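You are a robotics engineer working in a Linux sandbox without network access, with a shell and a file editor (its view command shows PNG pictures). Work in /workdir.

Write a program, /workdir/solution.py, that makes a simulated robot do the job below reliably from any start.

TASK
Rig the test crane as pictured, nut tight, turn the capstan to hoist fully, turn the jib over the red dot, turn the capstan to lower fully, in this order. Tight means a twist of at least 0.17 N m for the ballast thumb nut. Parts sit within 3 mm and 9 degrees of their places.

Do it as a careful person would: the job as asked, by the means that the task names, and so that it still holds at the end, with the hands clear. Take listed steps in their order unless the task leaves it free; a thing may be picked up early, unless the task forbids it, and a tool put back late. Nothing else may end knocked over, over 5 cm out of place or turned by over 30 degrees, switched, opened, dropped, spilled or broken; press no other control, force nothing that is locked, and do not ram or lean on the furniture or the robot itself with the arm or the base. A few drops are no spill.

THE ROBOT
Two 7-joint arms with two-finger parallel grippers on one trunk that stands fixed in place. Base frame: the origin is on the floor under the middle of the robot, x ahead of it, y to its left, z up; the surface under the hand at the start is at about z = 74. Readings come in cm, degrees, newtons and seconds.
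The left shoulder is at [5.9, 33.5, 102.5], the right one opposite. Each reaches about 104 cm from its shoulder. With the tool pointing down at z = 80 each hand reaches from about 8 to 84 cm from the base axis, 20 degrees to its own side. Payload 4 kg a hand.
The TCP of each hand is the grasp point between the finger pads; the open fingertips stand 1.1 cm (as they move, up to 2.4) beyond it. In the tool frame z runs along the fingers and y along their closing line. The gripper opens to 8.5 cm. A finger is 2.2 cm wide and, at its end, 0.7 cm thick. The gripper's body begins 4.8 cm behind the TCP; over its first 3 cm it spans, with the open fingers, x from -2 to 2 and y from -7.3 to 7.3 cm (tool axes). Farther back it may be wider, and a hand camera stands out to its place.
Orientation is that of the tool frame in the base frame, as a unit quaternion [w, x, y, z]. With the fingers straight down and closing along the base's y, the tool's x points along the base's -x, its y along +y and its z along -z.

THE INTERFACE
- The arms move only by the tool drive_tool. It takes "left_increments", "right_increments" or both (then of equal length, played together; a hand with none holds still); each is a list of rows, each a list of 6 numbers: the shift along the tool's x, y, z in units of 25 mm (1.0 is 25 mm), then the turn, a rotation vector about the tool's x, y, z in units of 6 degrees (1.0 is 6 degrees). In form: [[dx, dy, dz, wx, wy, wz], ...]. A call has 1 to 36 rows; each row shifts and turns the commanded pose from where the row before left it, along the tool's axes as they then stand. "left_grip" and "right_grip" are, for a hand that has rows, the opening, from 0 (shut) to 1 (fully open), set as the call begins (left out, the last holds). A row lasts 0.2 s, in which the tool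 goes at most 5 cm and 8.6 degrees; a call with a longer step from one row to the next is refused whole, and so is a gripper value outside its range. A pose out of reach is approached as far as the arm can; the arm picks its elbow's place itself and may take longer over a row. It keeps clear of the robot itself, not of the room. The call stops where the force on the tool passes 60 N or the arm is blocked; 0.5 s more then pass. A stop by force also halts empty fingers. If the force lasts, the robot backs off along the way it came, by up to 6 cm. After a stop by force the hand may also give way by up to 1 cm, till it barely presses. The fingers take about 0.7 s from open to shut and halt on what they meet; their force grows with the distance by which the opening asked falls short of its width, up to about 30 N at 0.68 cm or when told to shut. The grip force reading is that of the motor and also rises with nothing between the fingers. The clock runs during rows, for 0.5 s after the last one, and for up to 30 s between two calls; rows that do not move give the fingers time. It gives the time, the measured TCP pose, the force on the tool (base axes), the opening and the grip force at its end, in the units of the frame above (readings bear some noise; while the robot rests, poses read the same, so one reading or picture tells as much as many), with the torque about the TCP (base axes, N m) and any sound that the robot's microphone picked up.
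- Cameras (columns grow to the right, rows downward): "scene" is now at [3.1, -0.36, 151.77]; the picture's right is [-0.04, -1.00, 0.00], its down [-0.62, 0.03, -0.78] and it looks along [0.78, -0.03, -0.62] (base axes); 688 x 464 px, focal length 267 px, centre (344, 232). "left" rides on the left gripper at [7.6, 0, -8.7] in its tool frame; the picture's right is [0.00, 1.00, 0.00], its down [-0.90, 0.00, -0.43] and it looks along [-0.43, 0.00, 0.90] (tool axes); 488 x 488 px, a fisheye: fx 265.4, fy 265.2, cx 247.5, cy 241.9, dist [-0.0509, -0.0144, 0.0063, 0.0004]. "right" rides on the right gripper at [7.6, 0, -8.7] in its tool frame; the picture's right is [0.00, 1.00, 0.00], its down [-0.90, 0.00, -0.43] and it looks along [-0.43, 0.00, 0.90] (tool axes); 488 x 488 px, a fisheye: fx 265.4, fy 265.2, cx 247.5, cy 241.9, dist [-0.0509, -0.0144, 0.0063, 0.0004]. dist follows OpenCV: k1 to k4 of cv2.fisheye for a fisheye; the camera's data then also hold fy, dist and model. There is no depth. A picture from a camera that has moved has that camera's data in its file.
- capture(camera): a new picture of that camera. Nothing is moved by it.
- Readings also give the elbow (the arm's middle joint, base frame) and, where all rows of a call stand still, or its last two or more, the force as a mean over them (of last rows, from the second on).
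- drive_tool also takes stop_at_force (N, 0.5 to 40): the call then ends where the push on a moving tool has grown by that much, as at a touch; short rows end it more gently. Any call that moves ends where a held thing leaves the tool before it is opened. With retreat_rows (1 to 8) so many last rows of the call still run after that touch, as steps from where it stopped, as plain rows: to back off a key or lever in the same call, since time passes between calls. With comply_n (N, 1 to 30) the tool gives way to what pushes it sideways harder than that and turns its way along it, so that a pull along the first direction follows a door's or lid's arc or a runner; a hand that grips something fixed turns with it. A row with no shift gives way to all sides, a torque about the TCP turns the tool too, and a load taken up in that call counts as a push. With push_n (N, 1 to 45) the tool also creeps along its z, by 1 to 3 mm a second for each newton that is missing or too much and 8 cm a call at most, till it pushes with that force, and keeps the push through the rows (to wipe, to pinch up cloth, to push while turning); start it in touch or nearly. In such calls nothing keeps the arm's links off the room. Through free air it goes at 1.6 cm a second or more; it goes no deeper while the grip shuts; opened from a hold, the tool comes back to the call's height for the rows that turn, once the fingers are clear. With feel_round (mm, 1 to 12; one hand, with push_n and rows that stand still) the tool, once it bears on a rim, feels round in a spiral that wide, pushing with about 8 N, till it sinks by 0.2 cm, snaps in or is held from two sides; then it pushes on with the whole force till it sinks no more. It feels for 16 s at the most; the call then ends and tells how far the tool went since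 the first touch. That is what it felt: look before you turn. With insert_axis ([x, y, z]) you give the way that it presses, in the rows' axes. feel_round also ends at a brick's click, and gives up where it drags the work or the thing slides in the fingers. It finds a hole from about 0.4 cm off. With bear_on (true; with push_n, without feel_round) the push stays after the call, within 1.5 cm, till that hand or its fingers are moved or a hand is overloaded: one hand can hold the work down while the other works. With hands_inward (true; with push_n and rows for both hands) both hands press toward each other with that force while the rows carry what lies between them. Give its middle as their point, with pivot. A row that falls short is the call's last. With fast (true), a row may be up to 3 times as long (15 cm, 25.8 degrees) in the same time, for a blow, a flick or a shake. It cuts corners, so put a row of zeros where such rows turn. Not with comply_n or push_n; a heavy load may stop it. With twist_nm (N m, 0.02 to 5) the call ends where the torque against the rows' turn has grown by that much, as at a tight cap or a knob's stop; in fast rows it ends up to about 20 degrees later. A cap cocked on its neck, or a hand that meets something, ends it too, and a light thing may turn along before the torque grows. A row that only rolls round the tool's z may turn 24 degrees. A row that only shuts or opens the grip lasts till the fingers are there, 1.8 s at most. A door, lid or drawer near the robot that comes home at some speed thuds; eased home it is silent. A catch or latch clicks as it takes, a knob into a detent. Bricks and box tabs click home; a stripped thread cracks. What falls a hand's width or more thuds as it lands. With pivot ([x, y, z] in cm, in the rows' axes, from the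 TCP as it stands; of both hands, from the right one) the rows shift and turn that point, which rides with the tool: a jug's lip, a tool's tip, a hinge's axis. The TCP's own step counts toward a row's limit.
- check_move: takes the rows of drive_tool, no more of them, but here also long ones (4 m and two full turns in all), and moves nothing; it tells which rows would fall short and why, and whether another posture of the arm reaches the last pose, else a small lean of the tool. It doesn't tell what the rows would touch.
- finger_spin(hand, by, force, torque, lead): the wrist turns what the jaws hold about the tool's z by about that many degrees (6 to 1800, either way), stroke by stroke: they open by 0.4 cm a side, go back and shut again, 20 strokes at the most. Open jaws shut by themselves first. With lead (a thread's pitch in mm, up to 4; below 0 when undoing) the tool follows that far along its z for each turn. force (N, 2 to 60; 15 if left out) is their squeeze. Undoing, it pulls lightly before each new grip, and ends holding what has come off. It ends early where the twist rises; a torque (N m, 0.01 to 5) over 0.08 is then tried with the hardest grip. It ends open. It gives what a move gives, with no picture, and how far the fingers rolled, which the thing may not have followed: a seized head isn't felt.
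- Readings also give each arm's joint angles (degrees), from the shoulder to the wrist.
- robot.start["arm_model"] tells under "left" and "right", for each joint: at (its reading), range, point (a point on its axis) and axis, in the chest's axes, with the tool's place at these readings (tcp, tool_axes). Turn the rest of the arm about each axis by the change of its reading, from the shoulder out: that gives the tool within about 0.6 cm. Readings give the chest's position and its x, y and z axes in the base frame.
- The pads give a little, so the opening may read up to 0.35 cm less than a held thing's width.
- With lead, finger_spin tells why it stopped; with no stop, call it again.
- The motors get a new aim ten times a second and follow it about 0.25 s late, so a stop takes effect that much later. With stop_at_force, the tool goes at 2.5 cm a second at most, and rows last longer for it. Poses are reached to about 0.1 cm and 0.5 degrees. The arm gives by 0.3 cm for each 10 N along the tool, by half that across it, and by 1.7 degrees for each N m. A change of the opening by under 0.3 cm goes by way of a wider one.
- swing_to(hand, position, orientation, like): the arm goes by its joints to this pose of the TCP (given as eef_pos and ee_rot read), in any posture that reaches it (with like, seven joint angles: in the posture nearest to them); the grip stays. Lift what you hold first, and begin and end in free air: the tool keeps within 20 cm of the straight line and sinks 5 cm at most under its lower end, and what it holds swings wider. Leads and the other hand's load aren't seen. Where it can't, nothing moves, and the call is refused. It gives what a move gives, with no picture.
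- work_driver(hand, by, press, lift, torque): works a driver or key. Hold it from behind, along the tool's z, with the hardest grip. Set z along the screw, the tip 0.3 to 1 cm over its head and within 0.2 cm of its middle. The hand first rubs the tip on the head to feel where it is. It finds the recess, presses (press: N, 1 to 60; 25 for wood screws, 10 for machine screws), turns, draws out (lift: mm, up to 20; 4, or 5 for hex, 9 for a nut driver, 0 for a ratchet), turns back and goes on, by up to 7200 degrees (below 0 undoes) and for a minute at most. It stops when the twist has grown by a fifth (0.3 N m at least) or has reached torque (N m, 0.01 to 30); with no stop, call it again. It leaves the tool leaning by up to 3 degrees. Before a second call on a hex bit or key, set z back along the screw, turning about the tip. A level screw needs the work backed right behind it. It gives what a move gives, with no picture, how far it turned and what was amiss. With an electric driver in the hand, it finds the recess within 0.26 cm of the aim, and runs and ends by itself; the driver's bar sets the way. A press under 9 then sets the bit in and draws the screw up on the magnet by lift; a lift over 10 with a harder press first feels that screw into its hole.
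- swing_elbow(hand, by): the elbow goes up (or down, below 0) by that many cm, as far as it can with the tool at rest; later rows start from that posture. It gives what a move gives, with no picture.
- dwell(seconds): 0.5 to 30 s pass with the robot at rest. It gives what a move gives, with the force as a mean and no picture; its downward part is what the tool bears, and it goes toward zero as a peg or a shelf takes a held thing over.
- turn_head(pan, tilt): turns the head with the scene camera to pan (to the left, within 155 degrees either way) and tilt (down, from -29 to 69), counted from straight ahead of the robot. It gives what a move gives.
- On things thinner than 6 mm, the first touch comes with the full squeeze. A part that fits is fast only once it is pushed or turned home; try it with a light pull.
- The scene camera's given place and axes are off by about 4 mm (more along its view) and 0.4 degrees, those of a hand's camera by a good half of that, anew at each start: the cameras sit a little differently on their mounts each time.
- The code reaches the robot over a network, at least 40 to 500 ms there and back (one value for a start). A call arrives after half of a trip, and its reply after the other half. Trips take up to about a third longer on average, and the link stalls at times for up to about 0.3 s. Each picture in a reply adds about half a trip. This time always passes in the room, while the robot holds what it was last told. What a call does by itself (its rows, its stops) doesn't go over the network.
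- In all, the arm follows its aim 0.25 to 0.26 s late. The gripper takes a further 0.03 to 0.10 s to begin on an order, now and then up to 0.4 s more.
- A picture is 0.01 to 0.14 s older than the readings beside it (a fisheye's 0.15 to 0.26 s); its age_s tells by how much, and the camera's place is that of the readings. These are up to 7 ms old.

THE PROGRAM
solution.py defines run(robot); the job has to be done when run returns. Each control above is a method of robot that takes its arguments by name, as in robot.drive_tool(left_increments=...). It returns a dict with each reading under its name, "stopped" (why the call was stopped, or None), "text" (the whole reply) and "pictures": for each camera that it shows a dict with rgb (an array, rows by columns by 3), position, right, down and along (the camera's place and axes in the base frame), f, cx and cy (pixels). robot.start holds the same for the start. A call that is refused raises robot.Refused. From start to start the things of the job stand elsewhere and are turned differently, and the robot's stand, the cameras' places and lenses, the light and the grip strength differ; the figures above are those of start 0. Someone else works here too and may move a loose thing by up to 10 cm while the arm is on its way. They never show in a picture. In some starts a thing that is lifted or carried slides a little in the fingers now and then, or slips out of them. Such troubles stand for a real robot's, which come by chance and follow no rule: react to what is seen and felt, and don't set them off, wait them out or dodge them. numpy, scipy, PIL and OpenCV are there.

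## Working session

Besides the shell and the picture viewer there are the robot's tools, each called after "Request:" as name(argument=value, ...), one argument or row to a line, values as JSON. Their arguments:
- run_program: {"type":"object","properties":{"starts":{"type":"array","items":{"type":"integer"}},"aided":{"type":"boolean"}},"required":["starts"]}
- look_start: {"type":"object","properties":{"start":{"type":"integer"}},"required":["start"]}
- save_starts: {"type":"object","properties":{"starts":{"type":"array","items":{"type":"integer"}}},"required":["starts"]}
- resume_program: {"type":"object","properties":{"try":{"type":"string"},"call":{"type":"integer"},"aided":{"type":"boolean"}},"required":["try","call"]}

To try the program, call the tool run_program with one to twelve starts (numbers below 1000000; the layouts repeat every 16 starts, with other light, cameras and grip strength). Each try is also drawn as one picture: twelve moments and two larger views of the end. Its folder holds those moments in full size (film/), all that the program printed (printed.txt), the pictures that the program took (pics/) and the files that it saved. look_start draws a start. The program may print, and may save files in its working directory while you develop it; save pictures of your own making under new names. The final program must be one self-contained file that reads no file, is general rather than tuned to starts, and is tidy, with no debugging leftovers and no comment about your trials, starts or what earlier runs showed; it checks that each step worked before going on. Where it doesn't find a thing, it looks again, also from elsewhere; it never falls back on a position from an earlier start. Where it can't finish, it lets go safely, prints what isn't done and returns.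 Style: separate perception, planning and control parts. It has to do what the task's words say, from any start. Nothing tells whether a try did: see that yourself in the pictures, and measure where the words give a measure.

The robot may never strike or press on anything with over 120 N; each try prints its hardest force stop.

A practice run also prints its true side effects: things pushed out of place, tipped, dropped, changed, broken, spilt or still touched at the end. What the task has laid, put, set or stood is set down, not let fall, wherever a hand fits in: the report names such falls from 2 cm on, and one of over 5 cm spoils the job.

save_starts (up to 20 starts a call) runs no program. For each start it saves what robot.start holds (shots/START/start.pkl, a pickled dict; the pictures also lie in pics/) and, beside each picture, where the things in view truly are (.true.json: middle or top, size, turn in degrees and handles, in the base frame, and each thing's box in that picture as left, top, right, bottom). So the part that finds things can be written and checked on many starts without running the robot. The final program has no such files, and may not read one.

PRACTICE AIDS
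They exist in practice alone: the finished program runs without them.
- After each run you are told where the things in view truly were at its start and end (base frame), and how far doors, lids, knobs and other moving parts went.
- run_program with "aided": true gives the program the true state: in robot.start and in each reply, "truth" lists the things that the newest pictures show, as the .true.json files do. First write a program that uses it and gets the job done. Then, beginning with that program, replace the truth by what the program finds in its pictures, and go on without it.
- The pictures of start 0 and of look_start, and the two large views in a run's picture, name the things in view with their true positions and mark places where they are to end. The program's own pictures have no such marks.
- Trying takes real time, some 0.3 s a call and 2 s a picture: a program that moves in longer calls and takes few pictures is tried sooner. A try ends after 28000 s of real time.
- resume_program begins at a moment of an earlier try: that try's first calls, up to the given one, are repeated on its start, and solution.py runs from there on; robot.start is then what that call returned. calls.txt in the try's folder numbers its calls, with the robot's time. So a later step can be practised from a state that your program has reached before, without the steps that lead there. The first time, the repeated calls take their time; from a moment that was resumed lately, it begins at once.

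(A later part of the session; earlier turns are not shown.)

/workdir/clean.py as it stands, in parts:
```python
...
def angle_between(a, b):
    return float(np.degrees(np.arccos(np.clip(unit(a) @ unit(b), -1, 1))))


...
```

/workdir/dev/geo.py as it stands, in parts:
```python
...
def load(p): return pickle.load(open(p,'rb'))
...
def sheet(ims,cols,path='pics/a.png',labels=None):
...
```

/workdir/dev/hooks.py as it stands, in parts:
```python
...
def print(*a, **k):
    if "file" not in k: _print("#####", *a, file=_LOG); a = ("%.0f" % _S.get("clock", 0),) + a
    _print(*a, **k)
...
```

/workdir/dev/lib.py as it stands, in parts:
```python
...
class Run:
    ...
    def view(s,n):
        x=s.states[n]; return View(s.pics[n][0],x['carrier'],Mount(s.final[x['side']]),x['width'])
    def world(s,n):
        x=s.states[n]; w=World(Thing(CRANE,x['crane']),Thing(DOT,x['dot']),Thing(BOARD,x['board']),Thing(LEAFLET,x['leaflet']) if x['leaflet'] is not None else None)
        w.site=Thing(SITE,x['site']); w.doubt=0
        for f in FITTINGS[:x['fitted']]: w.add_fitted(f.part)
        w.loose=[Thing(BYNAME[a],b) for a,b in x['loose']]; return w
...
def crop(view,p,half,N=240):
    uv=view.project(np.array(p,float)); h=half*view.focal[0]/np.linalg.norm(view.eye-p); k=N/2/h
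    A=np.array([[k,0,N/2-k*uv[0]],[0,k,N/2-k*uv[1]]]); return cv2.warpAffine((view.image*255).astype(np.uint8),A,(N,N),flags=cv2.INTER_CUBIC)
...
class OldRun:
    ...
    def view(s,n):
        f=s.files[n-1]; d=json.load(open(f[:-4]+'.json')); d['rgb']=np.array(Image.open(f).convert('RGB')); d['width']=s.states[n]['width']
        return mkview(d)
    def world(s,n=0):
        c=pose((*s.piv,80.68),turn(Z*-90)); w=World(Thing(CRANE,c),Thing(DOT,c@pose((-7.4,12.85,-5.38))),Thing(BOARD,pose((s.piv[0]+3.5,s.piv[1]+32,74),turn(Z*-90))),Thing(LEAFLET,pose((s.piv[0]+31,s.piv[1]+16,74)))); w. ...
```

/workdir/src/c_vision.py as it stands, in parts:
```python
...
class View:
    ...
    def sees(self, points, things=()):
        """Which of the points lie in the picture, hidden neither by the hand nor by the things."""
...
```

```bash
cd /workdir && ls dev runs shots | head -150; cat dev/lib.py dev/hooks.py dev/t_tip2.py dev/lg.sh
```

```text
dev:
V.pkl
arm0.py
base.py
cal_core.py
cal_crane.py
cal_parts.py
cal_site.py
colstat.py
e1.py
e2.py
e3.py
e4.py
e5.py
e6.py
e6lib.py
e7.py
geo.py
hooks.py
lg.sh
lib.py
mock.py
replay.py
show.py
statehook.py
store.pkl
t_cal.py
t_scan.py
t_scene.py
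t_tip.py
t_tip2.py
t_world.py
tmp.py
undef.py

runs:
002_start1
003_start0
004_start0
005_start0
006_start0
007_start10
007_start11
007_start13
007_start2
007_start4
007_start7
007_start8
007_start9
008_start4
009_start4
009_start6
010_start4
011_start20
011_start36
011_start4
011_start52
013_start1
013_start11
013_start4
013_start7

shots:
0
1
10
11
12
13
14
15
16
17
18
19
2
20
21
22
23
24
25
26
27
28
29
3
30
31
36
37
38
4
5
52
6
7
8
9
import sys,time,glob,json,pickle
sys.path.insert(0,'/workdir/dev')
for _f in sorted(glob.glob('/workdir/src/[a-g]_*.py')): exec(compile(open(_f).read(),_f,'exec'))
import geo
def cam_frame(c): return pose(c['position'],geo.axes(c).T)
def mkview(d,mount=None):
    if d.get('model')!='fisheye': return View(d,cam_frame(d),Mount(np.eye(4)))
    return View(d,cam_frame(d)@inverse(NOMINAL_MOUNT),mount or Mount(NOMINAL_MOUNT),d.get('width',8.5))
def T_(t): return t['things'] if isinstance(t,dict) else t
NAMES={SLAB:'ballast slab',NUT:'ballast thumb nut',HOOD:'engine hood',STACK:'exhaust stack',CAB:'crane cab',KNOB:'capstan knob'}
def draw(view,things,crop=None,N=488,others=()):
    im=(view.image*255).astype(np.uint8);k=1;c=np.zeros(2)
    if crop is not None:
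        uv=view.project(crop.corners);c=(uv.min(0)+uv.max(0))/2;h=(uv.max(0)-uv.min(0)).max()/2*1.2+8;k=N/2/h
        A=np.array([[k,0,N/2-k*c[0]],[0,k,N/2-k*c[1]]]);im=cv2.warpAffine(im,A,(N,N),flags=cv2.INTER_CUBIC);c=A[:,2]
    im=np.ascontiguousarray(im)
    for t in things:
        p=view.outline(t.shape,t.pose[None],[o for o in others if o is not t])[1]
        for a in view.project(p): cv2.circle(im,tuple(int(x) for x in np.round((a*k+c)*8)),5 if crop is None else 8,(255,0,255),-1,cv2.LINE_AA,3)
    return im
BYNAME={s.name:s for s in NAMES}
def loadall(p):
    out=[]
    with open(p,'rb') as f:
        while True:
            try: out.append(pickle.load(f))
            except EOFError: return out
class Run:
    def __init__(s,name):
        s.name=name; d='/workdir/runs/'+name; s.pics={}; n=0
        for c,a,r in loadall(d+'/replies.pkl')[1:]:
            if c=='capture' and not isinstance(r,str):
                n+=1; s.pics[n]=(r['pictures'][a['camera']],T_(r.get('truth') or []))
        s.states={x['pic']:x for x in loadall(d+'/states.pkl')}
        s.final={x['side']:x['mount'] for x in s.states.values()}
    def view(s,n):
        x=s.states[n]; return View(s.pics[n][0],x['carrier'],Mount(s.final[x['side']]),x['width'])
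    def world(s,n):
        x=s.states[n]; w=World(Thing(CRANE,x['crane']),Thing(DOT,x['dot']),Thing(BOARD,x['board']),Thing(LEAFLET,x['leaflet']) if x['leaflet'] is not None else None)
        w.site=Thing(SITE,x['site']); w.doubt=0
        for f in FITTINGS[:x['fitted']]: w.add_fitted(f.part)
        w.loose=[Thing(BYNAME[a],b) for a,b in x['loose']]; return w
    def truth(s,n,name=None): return [t for t in s.pics[n][1] if name in (None,t['name'])]
    def held(s,n): a,b=s.states[n]['held']; return Thing(BYNAME[a],b)
def crop(view,p,half,N=240):
    uv=view.project(np.array(p,float)); h=half*view.focal[0]/np.linalg.norm(view.eye-p); k=N/2/h
    A=np.array([[k,0,N/2-k*uv[0]],[0,k,N/2-k*uv[1]]]); return cv2.warpAffine((view.image*255).astype(np.uint8),A,(N,N),flags=cv2.INTER_CUBIC)
import re
from PIL import Image
class OldRun:
    def __init__(s,name,piv):
        s.d='/workdir/runs/'+name; s.states={}; w={}; s.piv=piv
        s.files=sorted((f for f in glob.glob(s.d+'/pics/*.png') if '/000_' not in f),key=lambda f:int(f.split('/')[-1].split('_')[0]))
        for l in open(s.d+'/log.txt'):
            m=re.search(r'drive_tool (\w) .* w([0-9.]+) j',l)
            if m: w[m[1]]=float(m[2])
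            m=re.search(r'cpu=\S+ (\S+) capture (\w)  PIC (\d+)',l)
            if m: s.states[int(m[3])]=dict(where=m[1],width=w.get(m[2]),side=m[2])
    def view(s,n):
        f=s.files[n-1]; d=json.load(open(f[:-4]+'.json')); d['rgb']=np.array(Image.open(f).convert('RGB')); d['width']=s.states[n]['width']
        return mkview(d)
    def world(s,n=0):
        c=pose((*s.piv,80.68),turn(Z*-90)); w=World(Thing(CRANE,c),Thing(DOT,c@pose((-7.4,12.85,-5.38))),Thing(BOARD,pose((s.piv[0]+3.5,s.piv[1]+32,74),turn(Z*-90))),Thing(LEAFLET,pose((s.piv[0]+31,s.piv[1]+16,74)))); w.doubt=0; return w


# ---- development hooks ----
import pickle, time, traceback, sys
_LOG = open("log.txt", "w", buffering=1)
_REP = open("replies.pkl", "wb")
_S = {"n": 0, "truth": [], "pic": 0, "cpu": time.process_time(), "bench": None}
_NAMES = {"ballast slab": "ballast slab", "thumb nut": "ballast thumb nut", "engine hood": "engine hood",
          "exhaust stack": "exhaust stack", "cab": "crane cab", "capstan knob": "capstan knob", "crane": "jib",
          "parts board": "crane parts board"}
def _log(*a): print(*a, file=_LOG)
def _r(v, n=2): return np.round(np.asarray(v, float), n).tolist()
_print = print
def print(*a, **k):
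    if "file" not in k: _print("#####", *a, file=_LOG); a = ("%.0f" % _S.get("clock", 0),) + a
    _print(*a, **k)
def _stack():
    names = []; f = sys._getframe(2)
    while f:
        n = f.f_code.co_name
        if n not in ("call", "_call", "<lambda>", "persist", "job", "run", "_run", "inner", "<module>", "drive", "<genexpr>", "_persist") and f.f_globals is globals(): names.append(n)
        f = f.f_back
    return ">".join(names[::-1][-4:])
_old_call = Body.call
def _call(self, control, **arguments):
    cpu = time.process_time() - _S["cpu"]
    try:
        reply = _old_call(self, control, **arguments)
    except Setback as e:
        pickle.dump((control, arguments, str(e)), _REP); _log("REFUSED", control, e); raise
    _S["n"] += 1
    if type(self.robot).__name__ not in ("R", "Mock"): pickle.dump((control, arguments, dict(reply)), _REP); _REP.flush()
    if reply.get("truth"):
        t = reply["truth"]; _S["truth"] = t["things"] if isinstance(t, dict) else t
    _S["clock"] = self.readings["clock"]
    side = arguments.get("hand") or arguments.get("camera") or ("left" if "left_increments" in arguments else "right")
    extra = [l for l in reply["text"].split("\n") if l and not l.startswith(("left_", "right_", "chest", "head pan", "clock", "truth"))]
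    extra = "|".join(extra).replace("the force on the tool changed by as much as was asked; the commanded pose now lies on the row's line, as far along as the tool got", "TOUCH")
    short = {k: (len(v) if "increments" in k else _r(v)) for k, v in arguments.items() if k not in ("hand", "camera", "like", "orientation")}
    line = "%d t=%.1f cpu=%.1f %s %s %s %s" % (_S["n"], _S["clock"], cpu, _stack(), control, side[0], " ".join("%s=%s" % (k.replace(side + "_", "")[:6], v) for k, v in short.items()))
    b = _S["bench"]
    if b and side in ("left", "right") and control not in ("check_move", "capture"):
        arm = getattr(b, side)
        line += " -> %s F%s M%s w%.2f j%s" % (_r(arm.station), _r(arm.read("contact_force"), 1), _r(arm.read("wrist_torque")), arm.width, [int(j) for j in arm.read("joint angles")])
    if control == "capture": _S["pic"] += 1; extra = "PIC %d" % _S["pic"]
    _log(line, extra[:400])
    _S["cpu"] = time.process_time()
    return reply
Body.call = _call
def _thing(t):
    if t is None: return "None"
    s = "%s %s yaw %.1f tilt %.1f" % (t.shape.name, _r(t.pose[:3, 3] if t.shape.name == "crane" else t.middle), heading(t.pose[:3, 0]), t.tilt)
    c = [u for u in _S["truth"] if u["name"] == _NAMES.get(t.shape.name)]
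    if c:
        key = "pivot" if t.shape.name == "crane" else "centre"; mine = t.pose[:3, 3] if key == "pivot" else t.middle
        u = min(c, key=lambda u: np.linalg.norm(mine - u[key]))
        s += " ERR %s tyaw %s ttilt %s" % (_r(mine - u[key]), u.get("yaw", u.get("now")), u.get("tilt"))
    return s
def _show(r, name, a):
    if isinstance(r, Match):
        t = Thing(r.thing.shape, a[1].carrier @ r.thing.pose) if name == "fit_held" else r.thing
        return "%s score %.1f col %.2f rim %.2f shown %.2f" % (_thing(t), r.score, r.colour, r.rim, r.shown) + (" HELD d%s" % _r(difference(r.thing.pose, a[0].pose)) if name == "fit_held" else "")
    if isinstance(r, Thing): return _thing(r)
    if isinstance(r, list): return " ; ".join(_show(x, name, a) for x in r)
    return str(r)
def _wrap(name, owner=None):
    old = getattr(owner, name) if owner else globals()[name]
    def inner(*a, **k):
        r = old(*a, **k)
        if name != "judge" or sys._getframe(1).f_code.co_name in ("pick", "calibrate"): _log("   *", name, _show(r, name, a))
        return r
    setattr(owner, name, inner) if owner else globals().__setitem__(name, inner)
for _n in ("recognise", "fit_held", "refind", "fit_on_peg", "hook_height", "scan", "judge"): _wrap(_n)
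for _n in ("lower", "engage", "gap_on_peg"): _wrap(_n, Fitter)
_old_init = Bench.__init__
def _init(self, robot): _old_init(self, robot); _S["bench"] = self
Bench.__init__ = _init
_old_run = run
def run(robot):
    if type(robot).__name__ not in ("R", "Mock"): pickle.dump(dict(robot.start), _REP)
    try:
        _old_run(robot)
    except Exception:
        print(traceback.format_exc()[-1500:])
    print("calls", _S["n"], "pics", _S["pic"], "cpu %.0f" % time.process_time())
_ST = open("states.pkl", "wb")
_old_look = Arm.look
def _look(self):
    v = _old_look(self); w = _S["bench"].world
    P = lambda t: t and (t.shape.name, t.pose)
    pickle.dump(dict(pic=_S["pic"], side=self.side, carrier=v.carrier, mount=self.mount.frame, width=self.width, where=_stack(), held=P(self.held),
        crane=w.crane.pose, site=w.site.pose, dot=w.dot.pose, board=w.board.pose, leaflet=w.leaflet and w.leaflet.pose, fitted=len(w.fitted), loose=[P(t) for t in w.loose]), _ST); _ST.flush()
    return v
Arm.look = _look
from lib import *
out=[]
for name,piv,p,upto in (('013_start11',(62.5,-27.5),(64.2,-7.4,75.9),175),('013_start1',(62.5,-12.5),(59.9,8.2,75.9),99),('013_start4',(57.5,-22.5),(49.1,18.5,76.5),67))[int(sys.argv[1]):int(sys.argv[2])]:
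    r=OldRun(name,piv); w=r.world(); tip=np.array(p)+Z*1.5
    for n,x in r.states.items():
        if x['side']!='s' and n<=upto and ('search' in x['where'] or 'calib' in x['where']) and (n<45 or n%2 or name!='013_start11'):
            v=r.view(n)
            if v.sees(np.array([tip]),[w.crane])[0] and np.linalg.norm(v.eye-p)<38 and angle_between(v.eye-p,Z)<50:
                for k,spot in enumerate(specks(v,np.array(p),13,TABLE+1.5,w.clutter('speck'))[:7]):
                    t0=time.time(); others=w.fixtures(); g=guesses([STACK],v,spot,w.ground_seen(v.eye,spot),others,3,v.eye); q=judge(g[0],[v],others); t1=time.time()
                    m=max((fit_part(a,[v],w,others) for a in g),key=merit); t2=time.time()
                    true=np.linalg.norm(v.project(spot)-v.project(tip))<6
                    out.append((name,n,k,true,spot,q.score,q.colour,q.rim,m.score,m.colour,m.rim,m.shown,np.linalg.norm(m.thing.middle-p),m.thing.tilt,t1-t0,t2-t1,m.thing.pose))
pickle.dump(out,open('/tmp/tip%s.pkl'%sys.argv[1],'wb'))
#!/bin/sh
grep -v "check_move.*every row" runs/$1/log.txt | sed 's/|\?\(left\|right\) joints allow[^|]*//; s/ j\[[^]]*\]//; s/cpu=[0-9.]* //; s/drive_tool //; s/increm=/n/; s/, /,/g'
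```

View /workdir/start0/pics/000_scene.png

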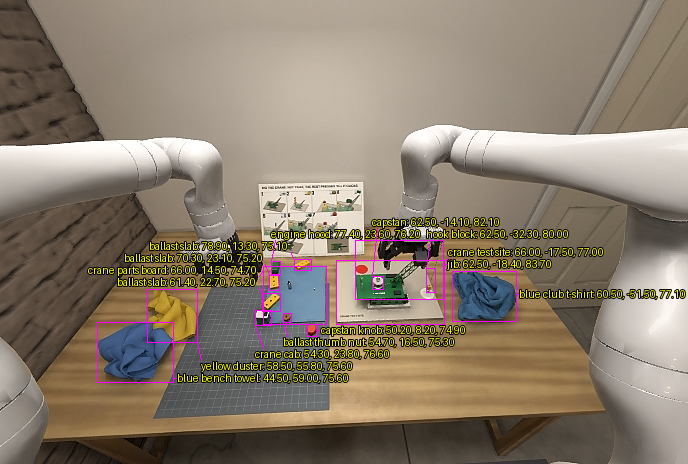

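```bash
cd /workdir && ls runs/013_start11 runs/013_start11/film; cat runs/013_start11/printed.txt; cat runs/013_start1/printed.txt;  cat runs/013_start4/printed.txt; cat runs/013_start7/printed.txt; cat dev/mock.py; cat dev/geo.py
```

```text
runs/013_start11:
calls.txt
film
film.png
log.txt
pics
printed.txt
replies.pkl
solution.py

runs/013_start11/film:
00_0s.png
01_42s.png
02_92s.png
03_133s.png
04_188s.png
05_296s.png
06_418s.png
07_743s.png
08_868s.png
09_1015s.png
10_1250s.png
11_1462s.png
0 Now finding the crane.
198 Now fitting the ballast slab.
242 Now fitting the ballast slab.
315 Now fitting the ballast slab.
407 Now fitting the thumb nut.
609 Now fitting the engine hood.
656 Now fitting the exhaust stack.
701 Setback: the exhaust stack isn't where it was seen.
710 Setback: the exhaust stack isn't where it was seen.
734 Setback: the exhaust stack isn't where it was seen.
747 Setback: the exhaust stack isn't where it was seen.
766 Setback: the exhaust stack isn't where it was seen.
833 Setback: the exhaust stack isn't where it was seen.
869 Setback: the exhaust stack isn't where it was seen.
903 Setback: the exhaust stack isn't where it was seen.
1085 Now fitting the cab.
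1169 Now fitting the capstan knob.
1245 Now hoisting.
1325 Now turning the jib.
1371 Now lowering.
1457 The crane is rigged and tested.
1462 calls 976 pics 222 cpu 257
0 Now finding the crane.
50 Setback: the right hand fell short of its aim.
81 Setback: the right hand fell short of its aim.
184 Now fitting the ballast slab.
260 Now fitting the ballast slab.
335 Now fitting the ballast slab.
395 Setback: the right hand didn't get a proper hold of the ballast slab.
431 Now fitting the thumb nut.
884 Setback: the thumb nut doesn't get tight.
1190 Now fitting the engine hood.
1236 Now fitting the exhaust stack.
1252 Setback: the exhaust stack isn't where it was seen.
1334 Now fitting the cab.
1377 Setback: the cab isn't where it was seen.
1397 Setback: the cab isn't where it was seen.
1546 Now fitting the capstan knob.
1626 Now hoisting.
1697 Now turning the jib.
1743 Now lowering.
1826 The crane is rigged and tested.
1829 calls 902 pics 184 cpu 174
0 Now finding the crane.
97 Now fitting the ballast slab.
142 Now fitting the ballast slab.
222 Now fitting the ballast slab.
311 Setback: drive_tool was refused (row 1 steps farther than a row can; nothing moved).
337 Now fitting the thumb nut.
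575 Now fitting the engine hood.
622 Now fitting the exhaust stack.
702 Now fitting the cab.
784 Now fitting the capstan knob.
858 Now hoisting.
932 Now turning the jib.
972 Now lowering.
1049 The crane is rigged and tested.
1055 calls 718 pics 117 cpu 118
0 Now finding the crane.
57 Setback: the right hand fell short of its aim.
89 Setback: the right hand fell short of its aim.
123 Setback: the right hand fell short of its aim.
123 Not done: finding the crane and all after it, since the right hand fell short of its aim.
124 Setback: the right hand fell short of its aim.
128 calls 98 pics 25 cpu 16
"""kinematic mock: truth-based perception, crude contacts; tests flow and planners"""
import sys,os,pickle,json,time
os.makedirs('/tmp/mock%s'%sys.argv[1],exist_ok=True); os.chdir('/tmp/mock%s'%sys.argv[1])
exec(compile(open('/workdir/solution.py').read(),'solution.py','exec'))
NAMES={'ballast slab':SLAB,'ballast thumb nut':NUT,'engine hood':HOOD,'exhaust stack':STACK,'crane cab':CAB,'capstan knob':KNOB}
import glob
def layout(n):
    T={}
    for f in glob.glob('/workdir/shots/%d/pics/*.true.json'%n):
        for t in json.load(open(f))['things']: T[t['name'],tuple(t['centre'])]=t
    return list(T.values())
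class Mock:
    replay=1
    class Refused(Exception): pass
    def __init__(s,n):
        s.start=pickle.load(open('/workdir/shots/%d/start.pkl'%n,'rb')); s.R=dict(s.start); L=layout(n)
        piv=[t for t in L if t['name']=='jib'][0]['pivot']; s.crane=pose(piv,turn(Z*-90))
        s.w=World(Thing(CRANE,s.crane),Thing(DOT,s.crane@pose((-7.4,12.85,-5.38))),Thing(BOARD,pose((piv[0]+3.5,piv[1]+32,74),turn(Z*-90))),Thing(LEAFLET,pose((piv[0]+31,piv[1]+16,74))))
        s.parts=[]
        for t in L:
            if t['name'] in NAMES:
                sh=NAMES[t['name']]; R=turn(Z*t['yaw'])
                if t['tilt']>45: R=R@turn(Y*90)
                elif t['tilt']>0:
                    loc=apply(inverse(s.w.board.pose),t['centre']); k=int(abs(loc[1])-10.5>abs(loc[0])-12.5); out=s.w.board.pose[:3,k]*np.sign(loc[k])
                    R=turn(np.cross(Z,out)*t['tilt'])@R
                s.parts.append(Thing(sh,pose(np.array(t['centre'])-R@sh.middle,R)))
        s.T={h:pose(s.R[h+'_eef_pos'],Rotation.from_quat(np.roll(s.R[h+'_ee_rot'],-1)).as_matrix()) for h in('left','right')}
        s.held={}; s.cap=0; s.yaw={}
    def reply(s,stopped=None,text=''):
        b=_S['bench']
        for h,T in s.T.items():
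            s.R[h+'_eef_pos']=T[:3,3]; s.R[h+'_ee_rot']=np.roll(Rotation.from_matrix(T[:3,:3]).as_quat(),1); s.R[h+'_contact_force']=[0,0,0]
            arm=getattr(b,h); e=arm.limb.easy_yaw(T); j=list(s.R[h+'_joint angles']); j[6]=arm.roll_sense*(station_of(T,e+arm.roll_sense*j[6])[5]-e)
            if abs(j[6])>175: _log('J7 OVER',h,j[6]); s.over=getattr(s,'over',0)+1
            s.R[h+'_joint angles']=j
        return {**s.R,'stopped':stopped,'text':text,'pictures':{c:None for c in('scene','left','right')}}
    def check_move(s,**k):
        rows=list(k.values())[0]; assert len(rows)<=36,len(rows)
        return s.reply(text='every row is in reach')
    def swing_to(s,hand,position,orientation,like):
        s.T[hand]=pose(position,Rotation.from_quat(np.roll(orientation,-1)).as_matrix()); s.R[hand+'_joint angles']=list(like); return s.reply()
    def turn_head(s,**k): return s.reply()
    def dwell(s,**k): return s.reply()
    def capture(s,**k): return s.reply()
    def finger_spin(s,**k): return s.reply(text='torque asked for')
    def drive_tool(s,**k):
        h='left' if 'left_increments' in k else 'right'; rows=k[h+'_increments']; assert 1<=len(rows)<=36
        if h+'_grip' in k:
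            w=k[h+'_grip']*8.5; p=min(s.parts,key=lambda p:np.linalg.norm(p.middle-s.T[h][:3,3])); H=inverse(s.T[h])@p.pose
            pw=np.ptp(apply(H,p.shape.corners)[:,1])
            if w<pw-.05 and np.linalg.norm(p.middle-s.T[h][:3,3])<3: s.held[h]=(p,H); w=pw
            else: s.held.pop(h,0)
            s.R[h+'_gripper_width']=w
        for r in rows:
            r=np.array(r); assert np.linalg.norm(r[:3])*2.5<=5 and np.linalg.norm(r[3:])*6<=8.6,r
            s.R['clock']+=.2
            N=s.T[h]@pose(r[:3]*2.5,turn(r[3:]*6))
            if h in s.held:
                p,H=s.held[h]; q=Thing(p.shape,N@H); loc=apply(inverse(s.crane),q.pose[:3,3]); dz=N[2,3]-s.T[h][2,3]
                f=FITTINGS[min(7,len(s.w.fitted))]; on=level_distance(loc,f.home)<.3
                if 'twist_nm' in k:
                    c=s.cap+r[5]*6
                    if not 0<=c<=300: return s.reply('twist')
                    s.cap=c
                if 'stop_at_force' in k:
                    if dz<-1e-3 and (q.corners[:,2].min()<74-.05 or on and loc[2]<f.home[2]+(0 if f.shape is SLAB else .6)-.05): return s.reply('touch')
                    if dz>1e-3 and on and f.shape is NUT: return s.reply('touch')
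                    if k['stop_at_force']==15: s.crane=nudged(s.crane,np.r_[0,0,0,0,0,-r[5]*6])
                if 'push_n' in k and on and f.shape is not NUT: N=shifted(N,Z*(f.home[2]-loc[2]))
                p.pose=N@H
            s.T[h]=N; s.reply()
        s.R['clock']+=.6
        return s.reply()
class V:
    def __init__(s,p,carrier,mount,width=None): s.carrier,s.mount,s.in_front=carrier,mount,[]
    eye=property(lambda s:(s.carrier@s.mount.frame)[:3,3])
View=V
Body.look=lambda s,a,b:None
find_world=lambda v:M.w
def refind(t,*a): return Match(Thing(t.shape,M.crane) if t.shape.name=='crane' else t,1,1,1,1)
adjust=lambda things,*a,**k:things
judge=lambda t,*a:Match(t,1,1,1,1)
def scan(view,c,span,world,wanted): return [Thing(p.shape,p.pose) for p in M.parts if np.abs(p.middle-c)[:2].max()<span and p.middle[2]<79 and all(level_distance(p.middle,q.middle)>1.5 for q in world.loose)]
def recognise(sh,views,spot,*a):
    p=min(M.parts,key=lambda p:np.linalg.norm(p.middle-spot)); return Match(Thing(p.shape,p.pose),1,1,1,1)
fit_held=lambda held,*a:Match(held,1,1,1,1)
fit_on_peg=lambda part,l,v,w:Match(w.on_crane(part),1,1,1,1)
hook_height=lambda v,w:HOOK_LOWERED+M.cap/300*7.85
M=Mock(int(sys.argv[1])); _print(len(M.parts),'parts')
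if len(sys.argv)>2: exec(sys.argv[2])
run(M)
_print('over',getattr(M,'over',0))
import numpy as np, cv2, pickle
from PIL import Image
def load(p): return pickle.load(open(p,'rb'))
def axes(c):
    M=np.array([c['right'],c['down'],c['along']],float)
    u,_,v=np.linalg.svd(M); return u@v
def project(c,P):
    P=np.asarray(P,float); q=(P-c['position'])@axes(c).T
    if c.get('model')=='fisheye':
        r=np.hypot(q[...,0],q[...,1])+1e-12; th=np.arctan2(r,q[...,2]); k=c['dist']; t2=th*th
        d=th*(1+t2*(k[0]+t2*(k[1]+t2*(k[2]+t2*k[3]))))/r
        return np.stack([c['f']*d*q[...,0]+c['cx'],c['fy']*d*q[...,1]+c['cy']],-1)
    return np.stack([c['f']*q[...,0]/q[...,2]+c['cx'],c['f']*q[...,1]/q[...,2]+c['cy']],-1)
def ray(c,uv):
    uv=np.asarray(uv,float); x=(uv[...,0]-c['cx'])/c['f']; y=(uv[...,1]-c['cy'])/c.get('fy',c['f'])
    if c.get('model')=='fisheye':
        d=np.hypot(x,y)+1e-12; th=d.copy(); k=c['dist']
        for _ in range(12):
            t2=th*th; th=d/(1+t2*(k[0]+t2*(k[1]+t2*(k[2]+t2*k[3]))))
        q=np.stack([np.sin(th)*x/d,np.sin(th)*y/d,np.cos(th)],-1)
    else:
        q=np.stack([x,y,np.ones_like(x)],-1); q/=np.linalg.norm(q,axis=-1,keepdims=True)
    return q@axes(c)
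def onz(c,uv,z):
    d=ray(c,uv); return c['position']+d*((z-c['position'][2])/d[...,2])[...,None]
def tri(cs,uvs):
    A=np.zeros((3,3));b=np.zeros(3)
    for c,uv in zip(cs,uvs):
        d=ray(c,uv);M=np.eye(3)-np.outer(d,d);A+=M;b+=M@c['position']
    P=np.linalg.solve(A,b)
    return P,[float(np.linalg.norm(project(c,P)-uv)) for c,uv in zip(cs,uvs)]
def sample(c,P,interp=cv2.INTER_CUBIC):
    uv=project(c,P).astype(np.float32)
    return cv2.remap(c['rgb'],uv[...,0],uv[...,1],interp)
def ortho(c,cx,cy,z,half,n=600,grid=1.0,hy=None):
    """top view: x up, y left"""
    hy=hy or half; m=int(n*hy/half)
    xs=cx+half-(np.arange(n)+.5)*2*half/n; ys=cy+hy-(np.arange(m)+.5)*2*hy/m
    X,Y=np.meshgrid(xs,ys,indexing='ij')
    im=sample(c,np.stack([X,Y,np.full_like(X,z)],-1)).copy()
    if grid:
        for x in np.arange(np.ceil((cx-half)/grid)*grid,cx+half,grid):
            r=int((cx+half-x)*n/2/half); cv2.line(im,(0,r),(12,r),(255,0,255),1); cv2.putText(im,'%g'%round(x,2),(13,r+4),0,.4,(255,0,255),1)
            for y in np.arange(np.ceil((cy-hy)/grid)*grid,cy+hy,grid):
                cc=int((cy+hy-y)*n/2/half); cv2.circle(im,(cc,r),1,(255,0,255),-1)
        for y in np.arange(np.ceil((cy-hy)/grid)*grid,cy+hy,grid):
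            cc=int((cy+hy-y)*n/2/half); cv2.line(im,(cc,0),(cc,12),(255,0,255),1); cv2.putText(im,'%g'%round(y,2),(cc-10,24),0,.4,(255,0,255),1)
    return im
def look(c,T,half,n=500,up=(0,0,1)):
    """pinhole view toward T, half = half width in cm at T"""
    T=np.array(T,float); a=T-c['position']; a/=np.linalg.norm(a)
    r=np.cross(a,up); r/=np.linalg.norm(r); d=np.cross(a,r)
    s=(np.arange(n)+.5)/n*2*half-half
    P=T+s[None,:,None]*r+s[:,None,None]*d
    return sample(c,P)
def sheet(ims,cols,path='pics/a.png',labels=None):
    h=max(i.shape[0] for i in ims);w=max(i.shape[1] for i in ims);rows=-(-len(ims)//cols)
    W=np.zeros((rows*h,cols*w,3),np.uint8)
    for k,i in enumerate(ims):
        i=np.ascontiguousarray(i).copy()
        if labels: cv2.putText(i,str(labels[k]),(4,i.shape[0]-6),0,.5,(255,0,255),1)
        W[k//cols*h:k//cols*h+i.shape[0],k%cols*w:k%cols*w+i.shape[1]]=i
    Image.fromarray(W).save(path)
```

```bash
cd /workdir && export OMP_NUM_THREADS=1 OPENBLAS_NUM_THREADS=1; cat > dev/tmp.py <<'EOF'
from lib import *
ims=[];lab=[]
for name,piv,p,upto in (('013_start11',(62.5,-27.5),(64.2,-7.4,75.9),175),('013_start1',(62.5,-12.5),(59.9,8.2,75.9),99),('013_start4',(57.5,-22.5),(49.1,18.5,76.5),67)):
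    r=OldRun(name,piv); w=r.world(); tip=np.array(p)+Z*1.5; k=0
    for n,x in r.states.items():
        if x['side']!='s' and n<=upto and ('search' in x['where'] or 'calib' in x['where'] or 'inspect' in x['where']) and k<10:
            v=r.view(n)
            if v.sees(np.array([tip]),[w.crane])[0] and np.linalg.norm(v.eye-p)<34 and angle_between(v.eye-p,Z)<50:
                ims.append(crop(v,np.array(p),5,200)); lab.append('%d %.0f %.0f'%(n,np.linalg.norm(v.eye-p),angle_between(v.eye-p,Z))); k+=1
geo.sheet(ims,6,labels=lab)
EOF
python dev/tmp.py; python - <<'EOF'
import json,glob
for n in range(16):
    T={}
    for f in glob.glob('/workdir/shots/%d/pics/*.true.json'%n):
        for t in json.load(open(f))['things']: T[t['name'],tuple(t['centre'])]=t
    piv=[t for t in T.values() if t['name']=='jib'][0]['pivot']
    print(n,piv,[(t['name'][:14],[round(t['centre'][0]-piv[0]),round(t['centre'][1]-piv[1])],[round(s) for s in t['size']]) for t in T.values() if not any(k in t['name'] for k in('ballast','hood','stack','cab','capstan','crane','jib','hook'))])
    print('    ',[(t['name'][-5:],[round(t['centre'][0]-piv[0]-3.5),round(t['centre'][1]-piv[1]-32)],t['tilt']) for t in T.values() if any(k in t['name'] for k in('ballast','hood','stack','cab','knob'))])
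EOF
```

```text
Traceback (most recent call last):
  File "<stdin>", line 7, in <module>
KeyError: 'size'
```

View /workdir/pics/a.png

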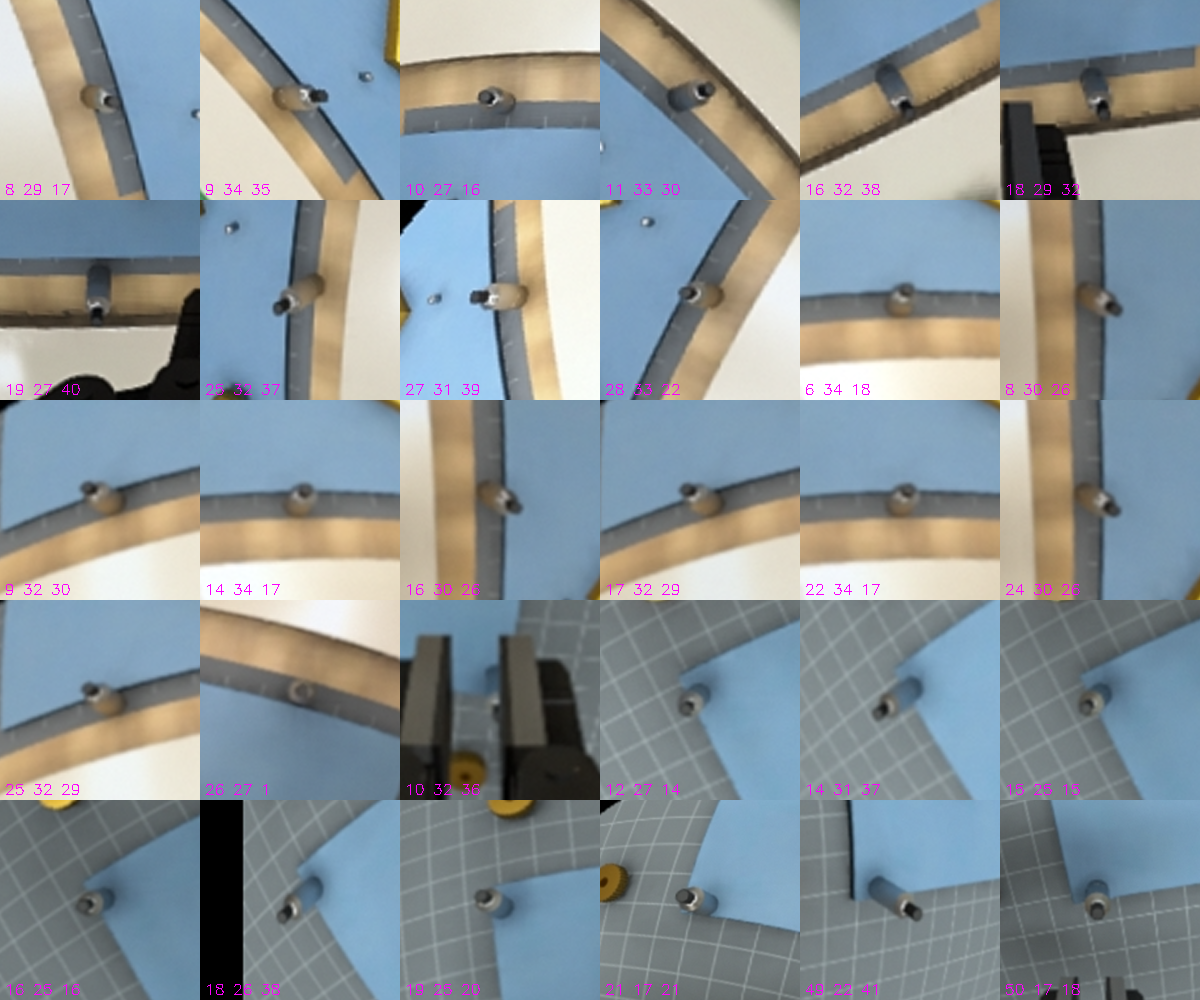

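```bash
cd /workdir && grep finger_spin runs/013_start1/log.txt | sed 's/ j\[[^]]*\]//; s/cpu=[0-9.]* //' | cut -c1-520; echo; grep finger_spin runs/013_start4/log.txt | sed 's/ j\[[^]]*\]//; s/cpu=[0-9.]* //' | cut -c1-520;  grep finger_spin runs/013_start11/log.txt | sed 's/ j\[[^]]*\]//; s/cpu=[0-9.]* //' | cut -c1-520; grep -h "recognise exhaust" runs/013_start*/log.txt | awk '{print}' | grep -E "ERR \[-?0\.[0-3][0-9]*, -?0\.[0-3]" | cut -c1-200
```

```text
371 t=560.2 fit>tighten>spin finger_spin r by=720.0 lead=1.0 torque=0.25 -> [62.52, -3.42, 87.19, -0.16, 0.49, -90.65] F[0.3, 0.5, 0.2] M[0.0, 0.0, 0.01] w3.55 fingers rolled: 720.0|strokes: 5
374 t=614.9 fit>tighten>spin finger_spin r by=720.0 lead=1.0 torque=0.25 -> [62.47, -3.45, 87.03, 0.16, -0.16, -90.49] F[0.6, -0.7, 0.0] M[-0.01, 0.0, 0.03] w3.55 fingers rolled: 720.0|strokes: 5
379 t=682.5 fit>tighten>spin finger_spin r by=720.0 lead=1.0 torque=0.25 -> [62.57, -3.45, 86.79, 0.21, -0.55, -160.55] F[-0.8, 0.5, -0.3] M[-0.01, -0.02, -0.01] w3.61 fingers rolled: 719.0|strokes: 7
381 t=755.0 fit>tighten>spin finger_spin r by=720.0 lead=1.0 torque=0.25 -> [62.56, -3.47, 87.12, 0.01, 0.16, 82.13] F[-0.3, -0.4, -0.3] M[0.0, -0.01, -0.03] w3.61 fingers rolled: 546.0|strokes: 7
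383 t=818.0 fit>tighten>spin finger_spin r by=720.0 lead=1.0 torque=0.25 -> [62.48, -3.47, 87.11, 0.36, -0.37, -38.54] F[0.5, -0.2, 0.4] M[-0.01, -0.02, -0.04] w3.66 fingers rolled: 490.0|strokes: 8
385 t=884.1 fit>tighten>spin finger_spin r by=720.0 lead=1.0 torque=0.25 -> [62.49, -3.42, 87.1, 0.29, 0.14, -39.52] F[0.1, 0.0, -0.2] M[0.0, -0.01, 0.02] w3.66 fingers rolled: 490.0|strokes: 8
404 t=965.7 fit>tighten>spin finger_spin r by=720.0 lead=1.0 torque=0.25 -> [62.5, -3.52, 87.36, 0.33, 0.09, -149.4] F[0.5, 0.3, 0.5] M[0.01, 0.0, 0.01] w3.66 fingers rolled: 600.0|strokes: 7
409 t=1043.9 fit>tighten>spin finger_spin r by=720.0 lead=1.0 torque=0.25 -> [62.47, -3.5, 87.23, 0.38, 0.43, -9.06] F[1.0, -0.4, 0.5] M[-0.01, 0.01, -0.04] w3.69 fingers rolled: 699.0|strokes: 6
412 t=1108.1 fit>tighten>spin finger_spin r by=720.0 lead=1.0 torque=0.25 -> [62.43, -3.48, 87.07, 0.11, -0.34, -180.92] F[-0.1, -0.9, -0.9] M[-0.03, -0.01, 0.01] w3.64 fingers rolled: 422.0|strokes: 8
415 t=1183.3 fit>tighten>spin finger_spin r by=720.0 lead=1.0 torque=0.25 -> [62.5, -3.52, 87.12, -0.16, -0.01, -85.38] F[-0.3, -0.3, 0.2] M[0.03, 0.0, -0.02] w3.74 fingers rolled: 499.0|strokes: 8|stopped: the twist at the wrist rose to the torque asked for

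324 t=467.3 fit>tighten>spin finger_spin r by=720.0 lead=1.0 torque=0.25 -> [57.25, -13.53, 87.45, 0.65, 0.0, -89.35] F[0.1, 0.8, 0.2] M[-0.02, 0.0, 0.0] w3.57 fingers rolled: 720.0|strokes: 5
327 t=521.3 fit>tighten>spin finger_spin r by=720.0 lead=1.0 torque=0.25 -> [57.37, -13.47, 87.26, 0.24, 0.57, -88.54] F[-0.6, 0.8, -0.4] M[-0.01, 0.01, 0.01] w3.57 fingers rolled: 720.0|strokes: 5
330 t=570.3 fit>tighten>spin finger_spin r by=720.0 lead=1.0 torque=0.25 -> [57.5, -13.54, 86.9, -0.14, 0.21, -59.43] F[0.6, 0.6, -0.2] M[0.04, 0.01, 0.0] w3.54 fingers rolled: 556.0|strokes: 5|stopped: the twist at the wrist rose to the torque asked for
317 t=499.1 fit>tighten>spin finger_spin r by=720.0 lead=1.0 torque=0.25 -> [62.51, -18.47, 87.4, 0.65, 0.16, -89.84] F[-0.2, 0.2, 0.4] M[-0.01, 0.02, 0.01] w3.67 fingers rolled: 720.0|strokes: 5
321 t=554.4 fit>tighten>spin finger_spin r by=720.0 lead=1.0 torque=0.25 -> [62.52, -18.42, 87.27, 0.57, 0.24, -89.6] F[-0.1, -0.1, 0.1] M[-0.03, 0.0, 0.0] w3.61 fingers rolled: 720.0|strokes: 5
323 t=603.6 fit>tighten>spin finger_spin r by=720.0 lead=1.0 torque=0.25 -> [62.49, -18.47, 87.02, 0.26, 0.38, -67.83] F[-1.2, -0.5, 0.1] M[-0.01, -0.01, 0.04] w3.61 fingers rolled: 556.0|strokes: 5|stopped: the twist at the wrist rose to the torque asked for
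   * recognise exhaust stack [59.99, 8.17, 75.9] yaw 0.9 tilt 0.0 ERR [0.09, -0.03, 0.0] tyaw -127.0 ttilt 0 score 1.8 col 1.36 rim 0.41 shown 1.00
   * recognise exhaust stack [59.94, 8.07, 76.0] yaw 0.2 tilt 0.1 ERR [0.04, -0.13, 0.1] tyaw -127.0 ttilt 0 score 4.8 col 1.11 rim 0.54 shown 1.00
   * recognise exhaust stack [43.65, -0.8, 75.9] yaw 0.1 tilt 0.1 ERR [0.05, -0.1, 0.0] tyaw 82.0 ttilt 0 score 9.4 col 1.45 rim 0.82 shown 1.00
   * recognise exhaust stack [64.3, -7.56, 74.65] yaw 89.1 tilt 82.8 ERR [0.1, -0.16, -1.25] tyaw 90.0 ttilt 0 score 2.0 col 1.21 rim 0.36 shown 0.88
   * recognise exhaust stack [64.1, -7.38, 75.9] yaw -0.2 tilt 0.0 ERR [-0.1, 0.02, 0.0] tyaw 90.0 ttilt 0 score 3.5 col 1.47 rim 0.67 shown 1.00
   * recognise exhaust stack [64.19, -7.38, 75.94] yaw 1.5 tilt 0.0 ERR [-0.01, 0.02, 0.04] tyaw 90.0 ttilt 0 score 5.9 col 1.45 rim 0.61 shown 1.00
   * recognise exhaust stack [49.06, 18.58, 76.51] yaw 0.5 tilt 0.0 ERR [-0.04, 0.08, 0.01] tyaw -149.0 ttilt 0 score 1.7 col 0.96 rim 0.54 shown 1.00
   * recognise exhaust stack [49.14, 18.51, 76.59] yaw -0.0 tilt 0.2 ERR [0.04, 0.01, 0.09] tyaw -149.0 ttilt 0 score 6.9 col 1.25 rim 0.68 shown 1.00
   * recognise exhaust stack [38.82, -10.25, 75.95] yaw -1.0 tilt 0.1 ERR [0.02, -0.05, 0.05] tyaw -95.0 ttilt 0 score 10.0 col 1.46 rim 0.86 shown 1.00
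```

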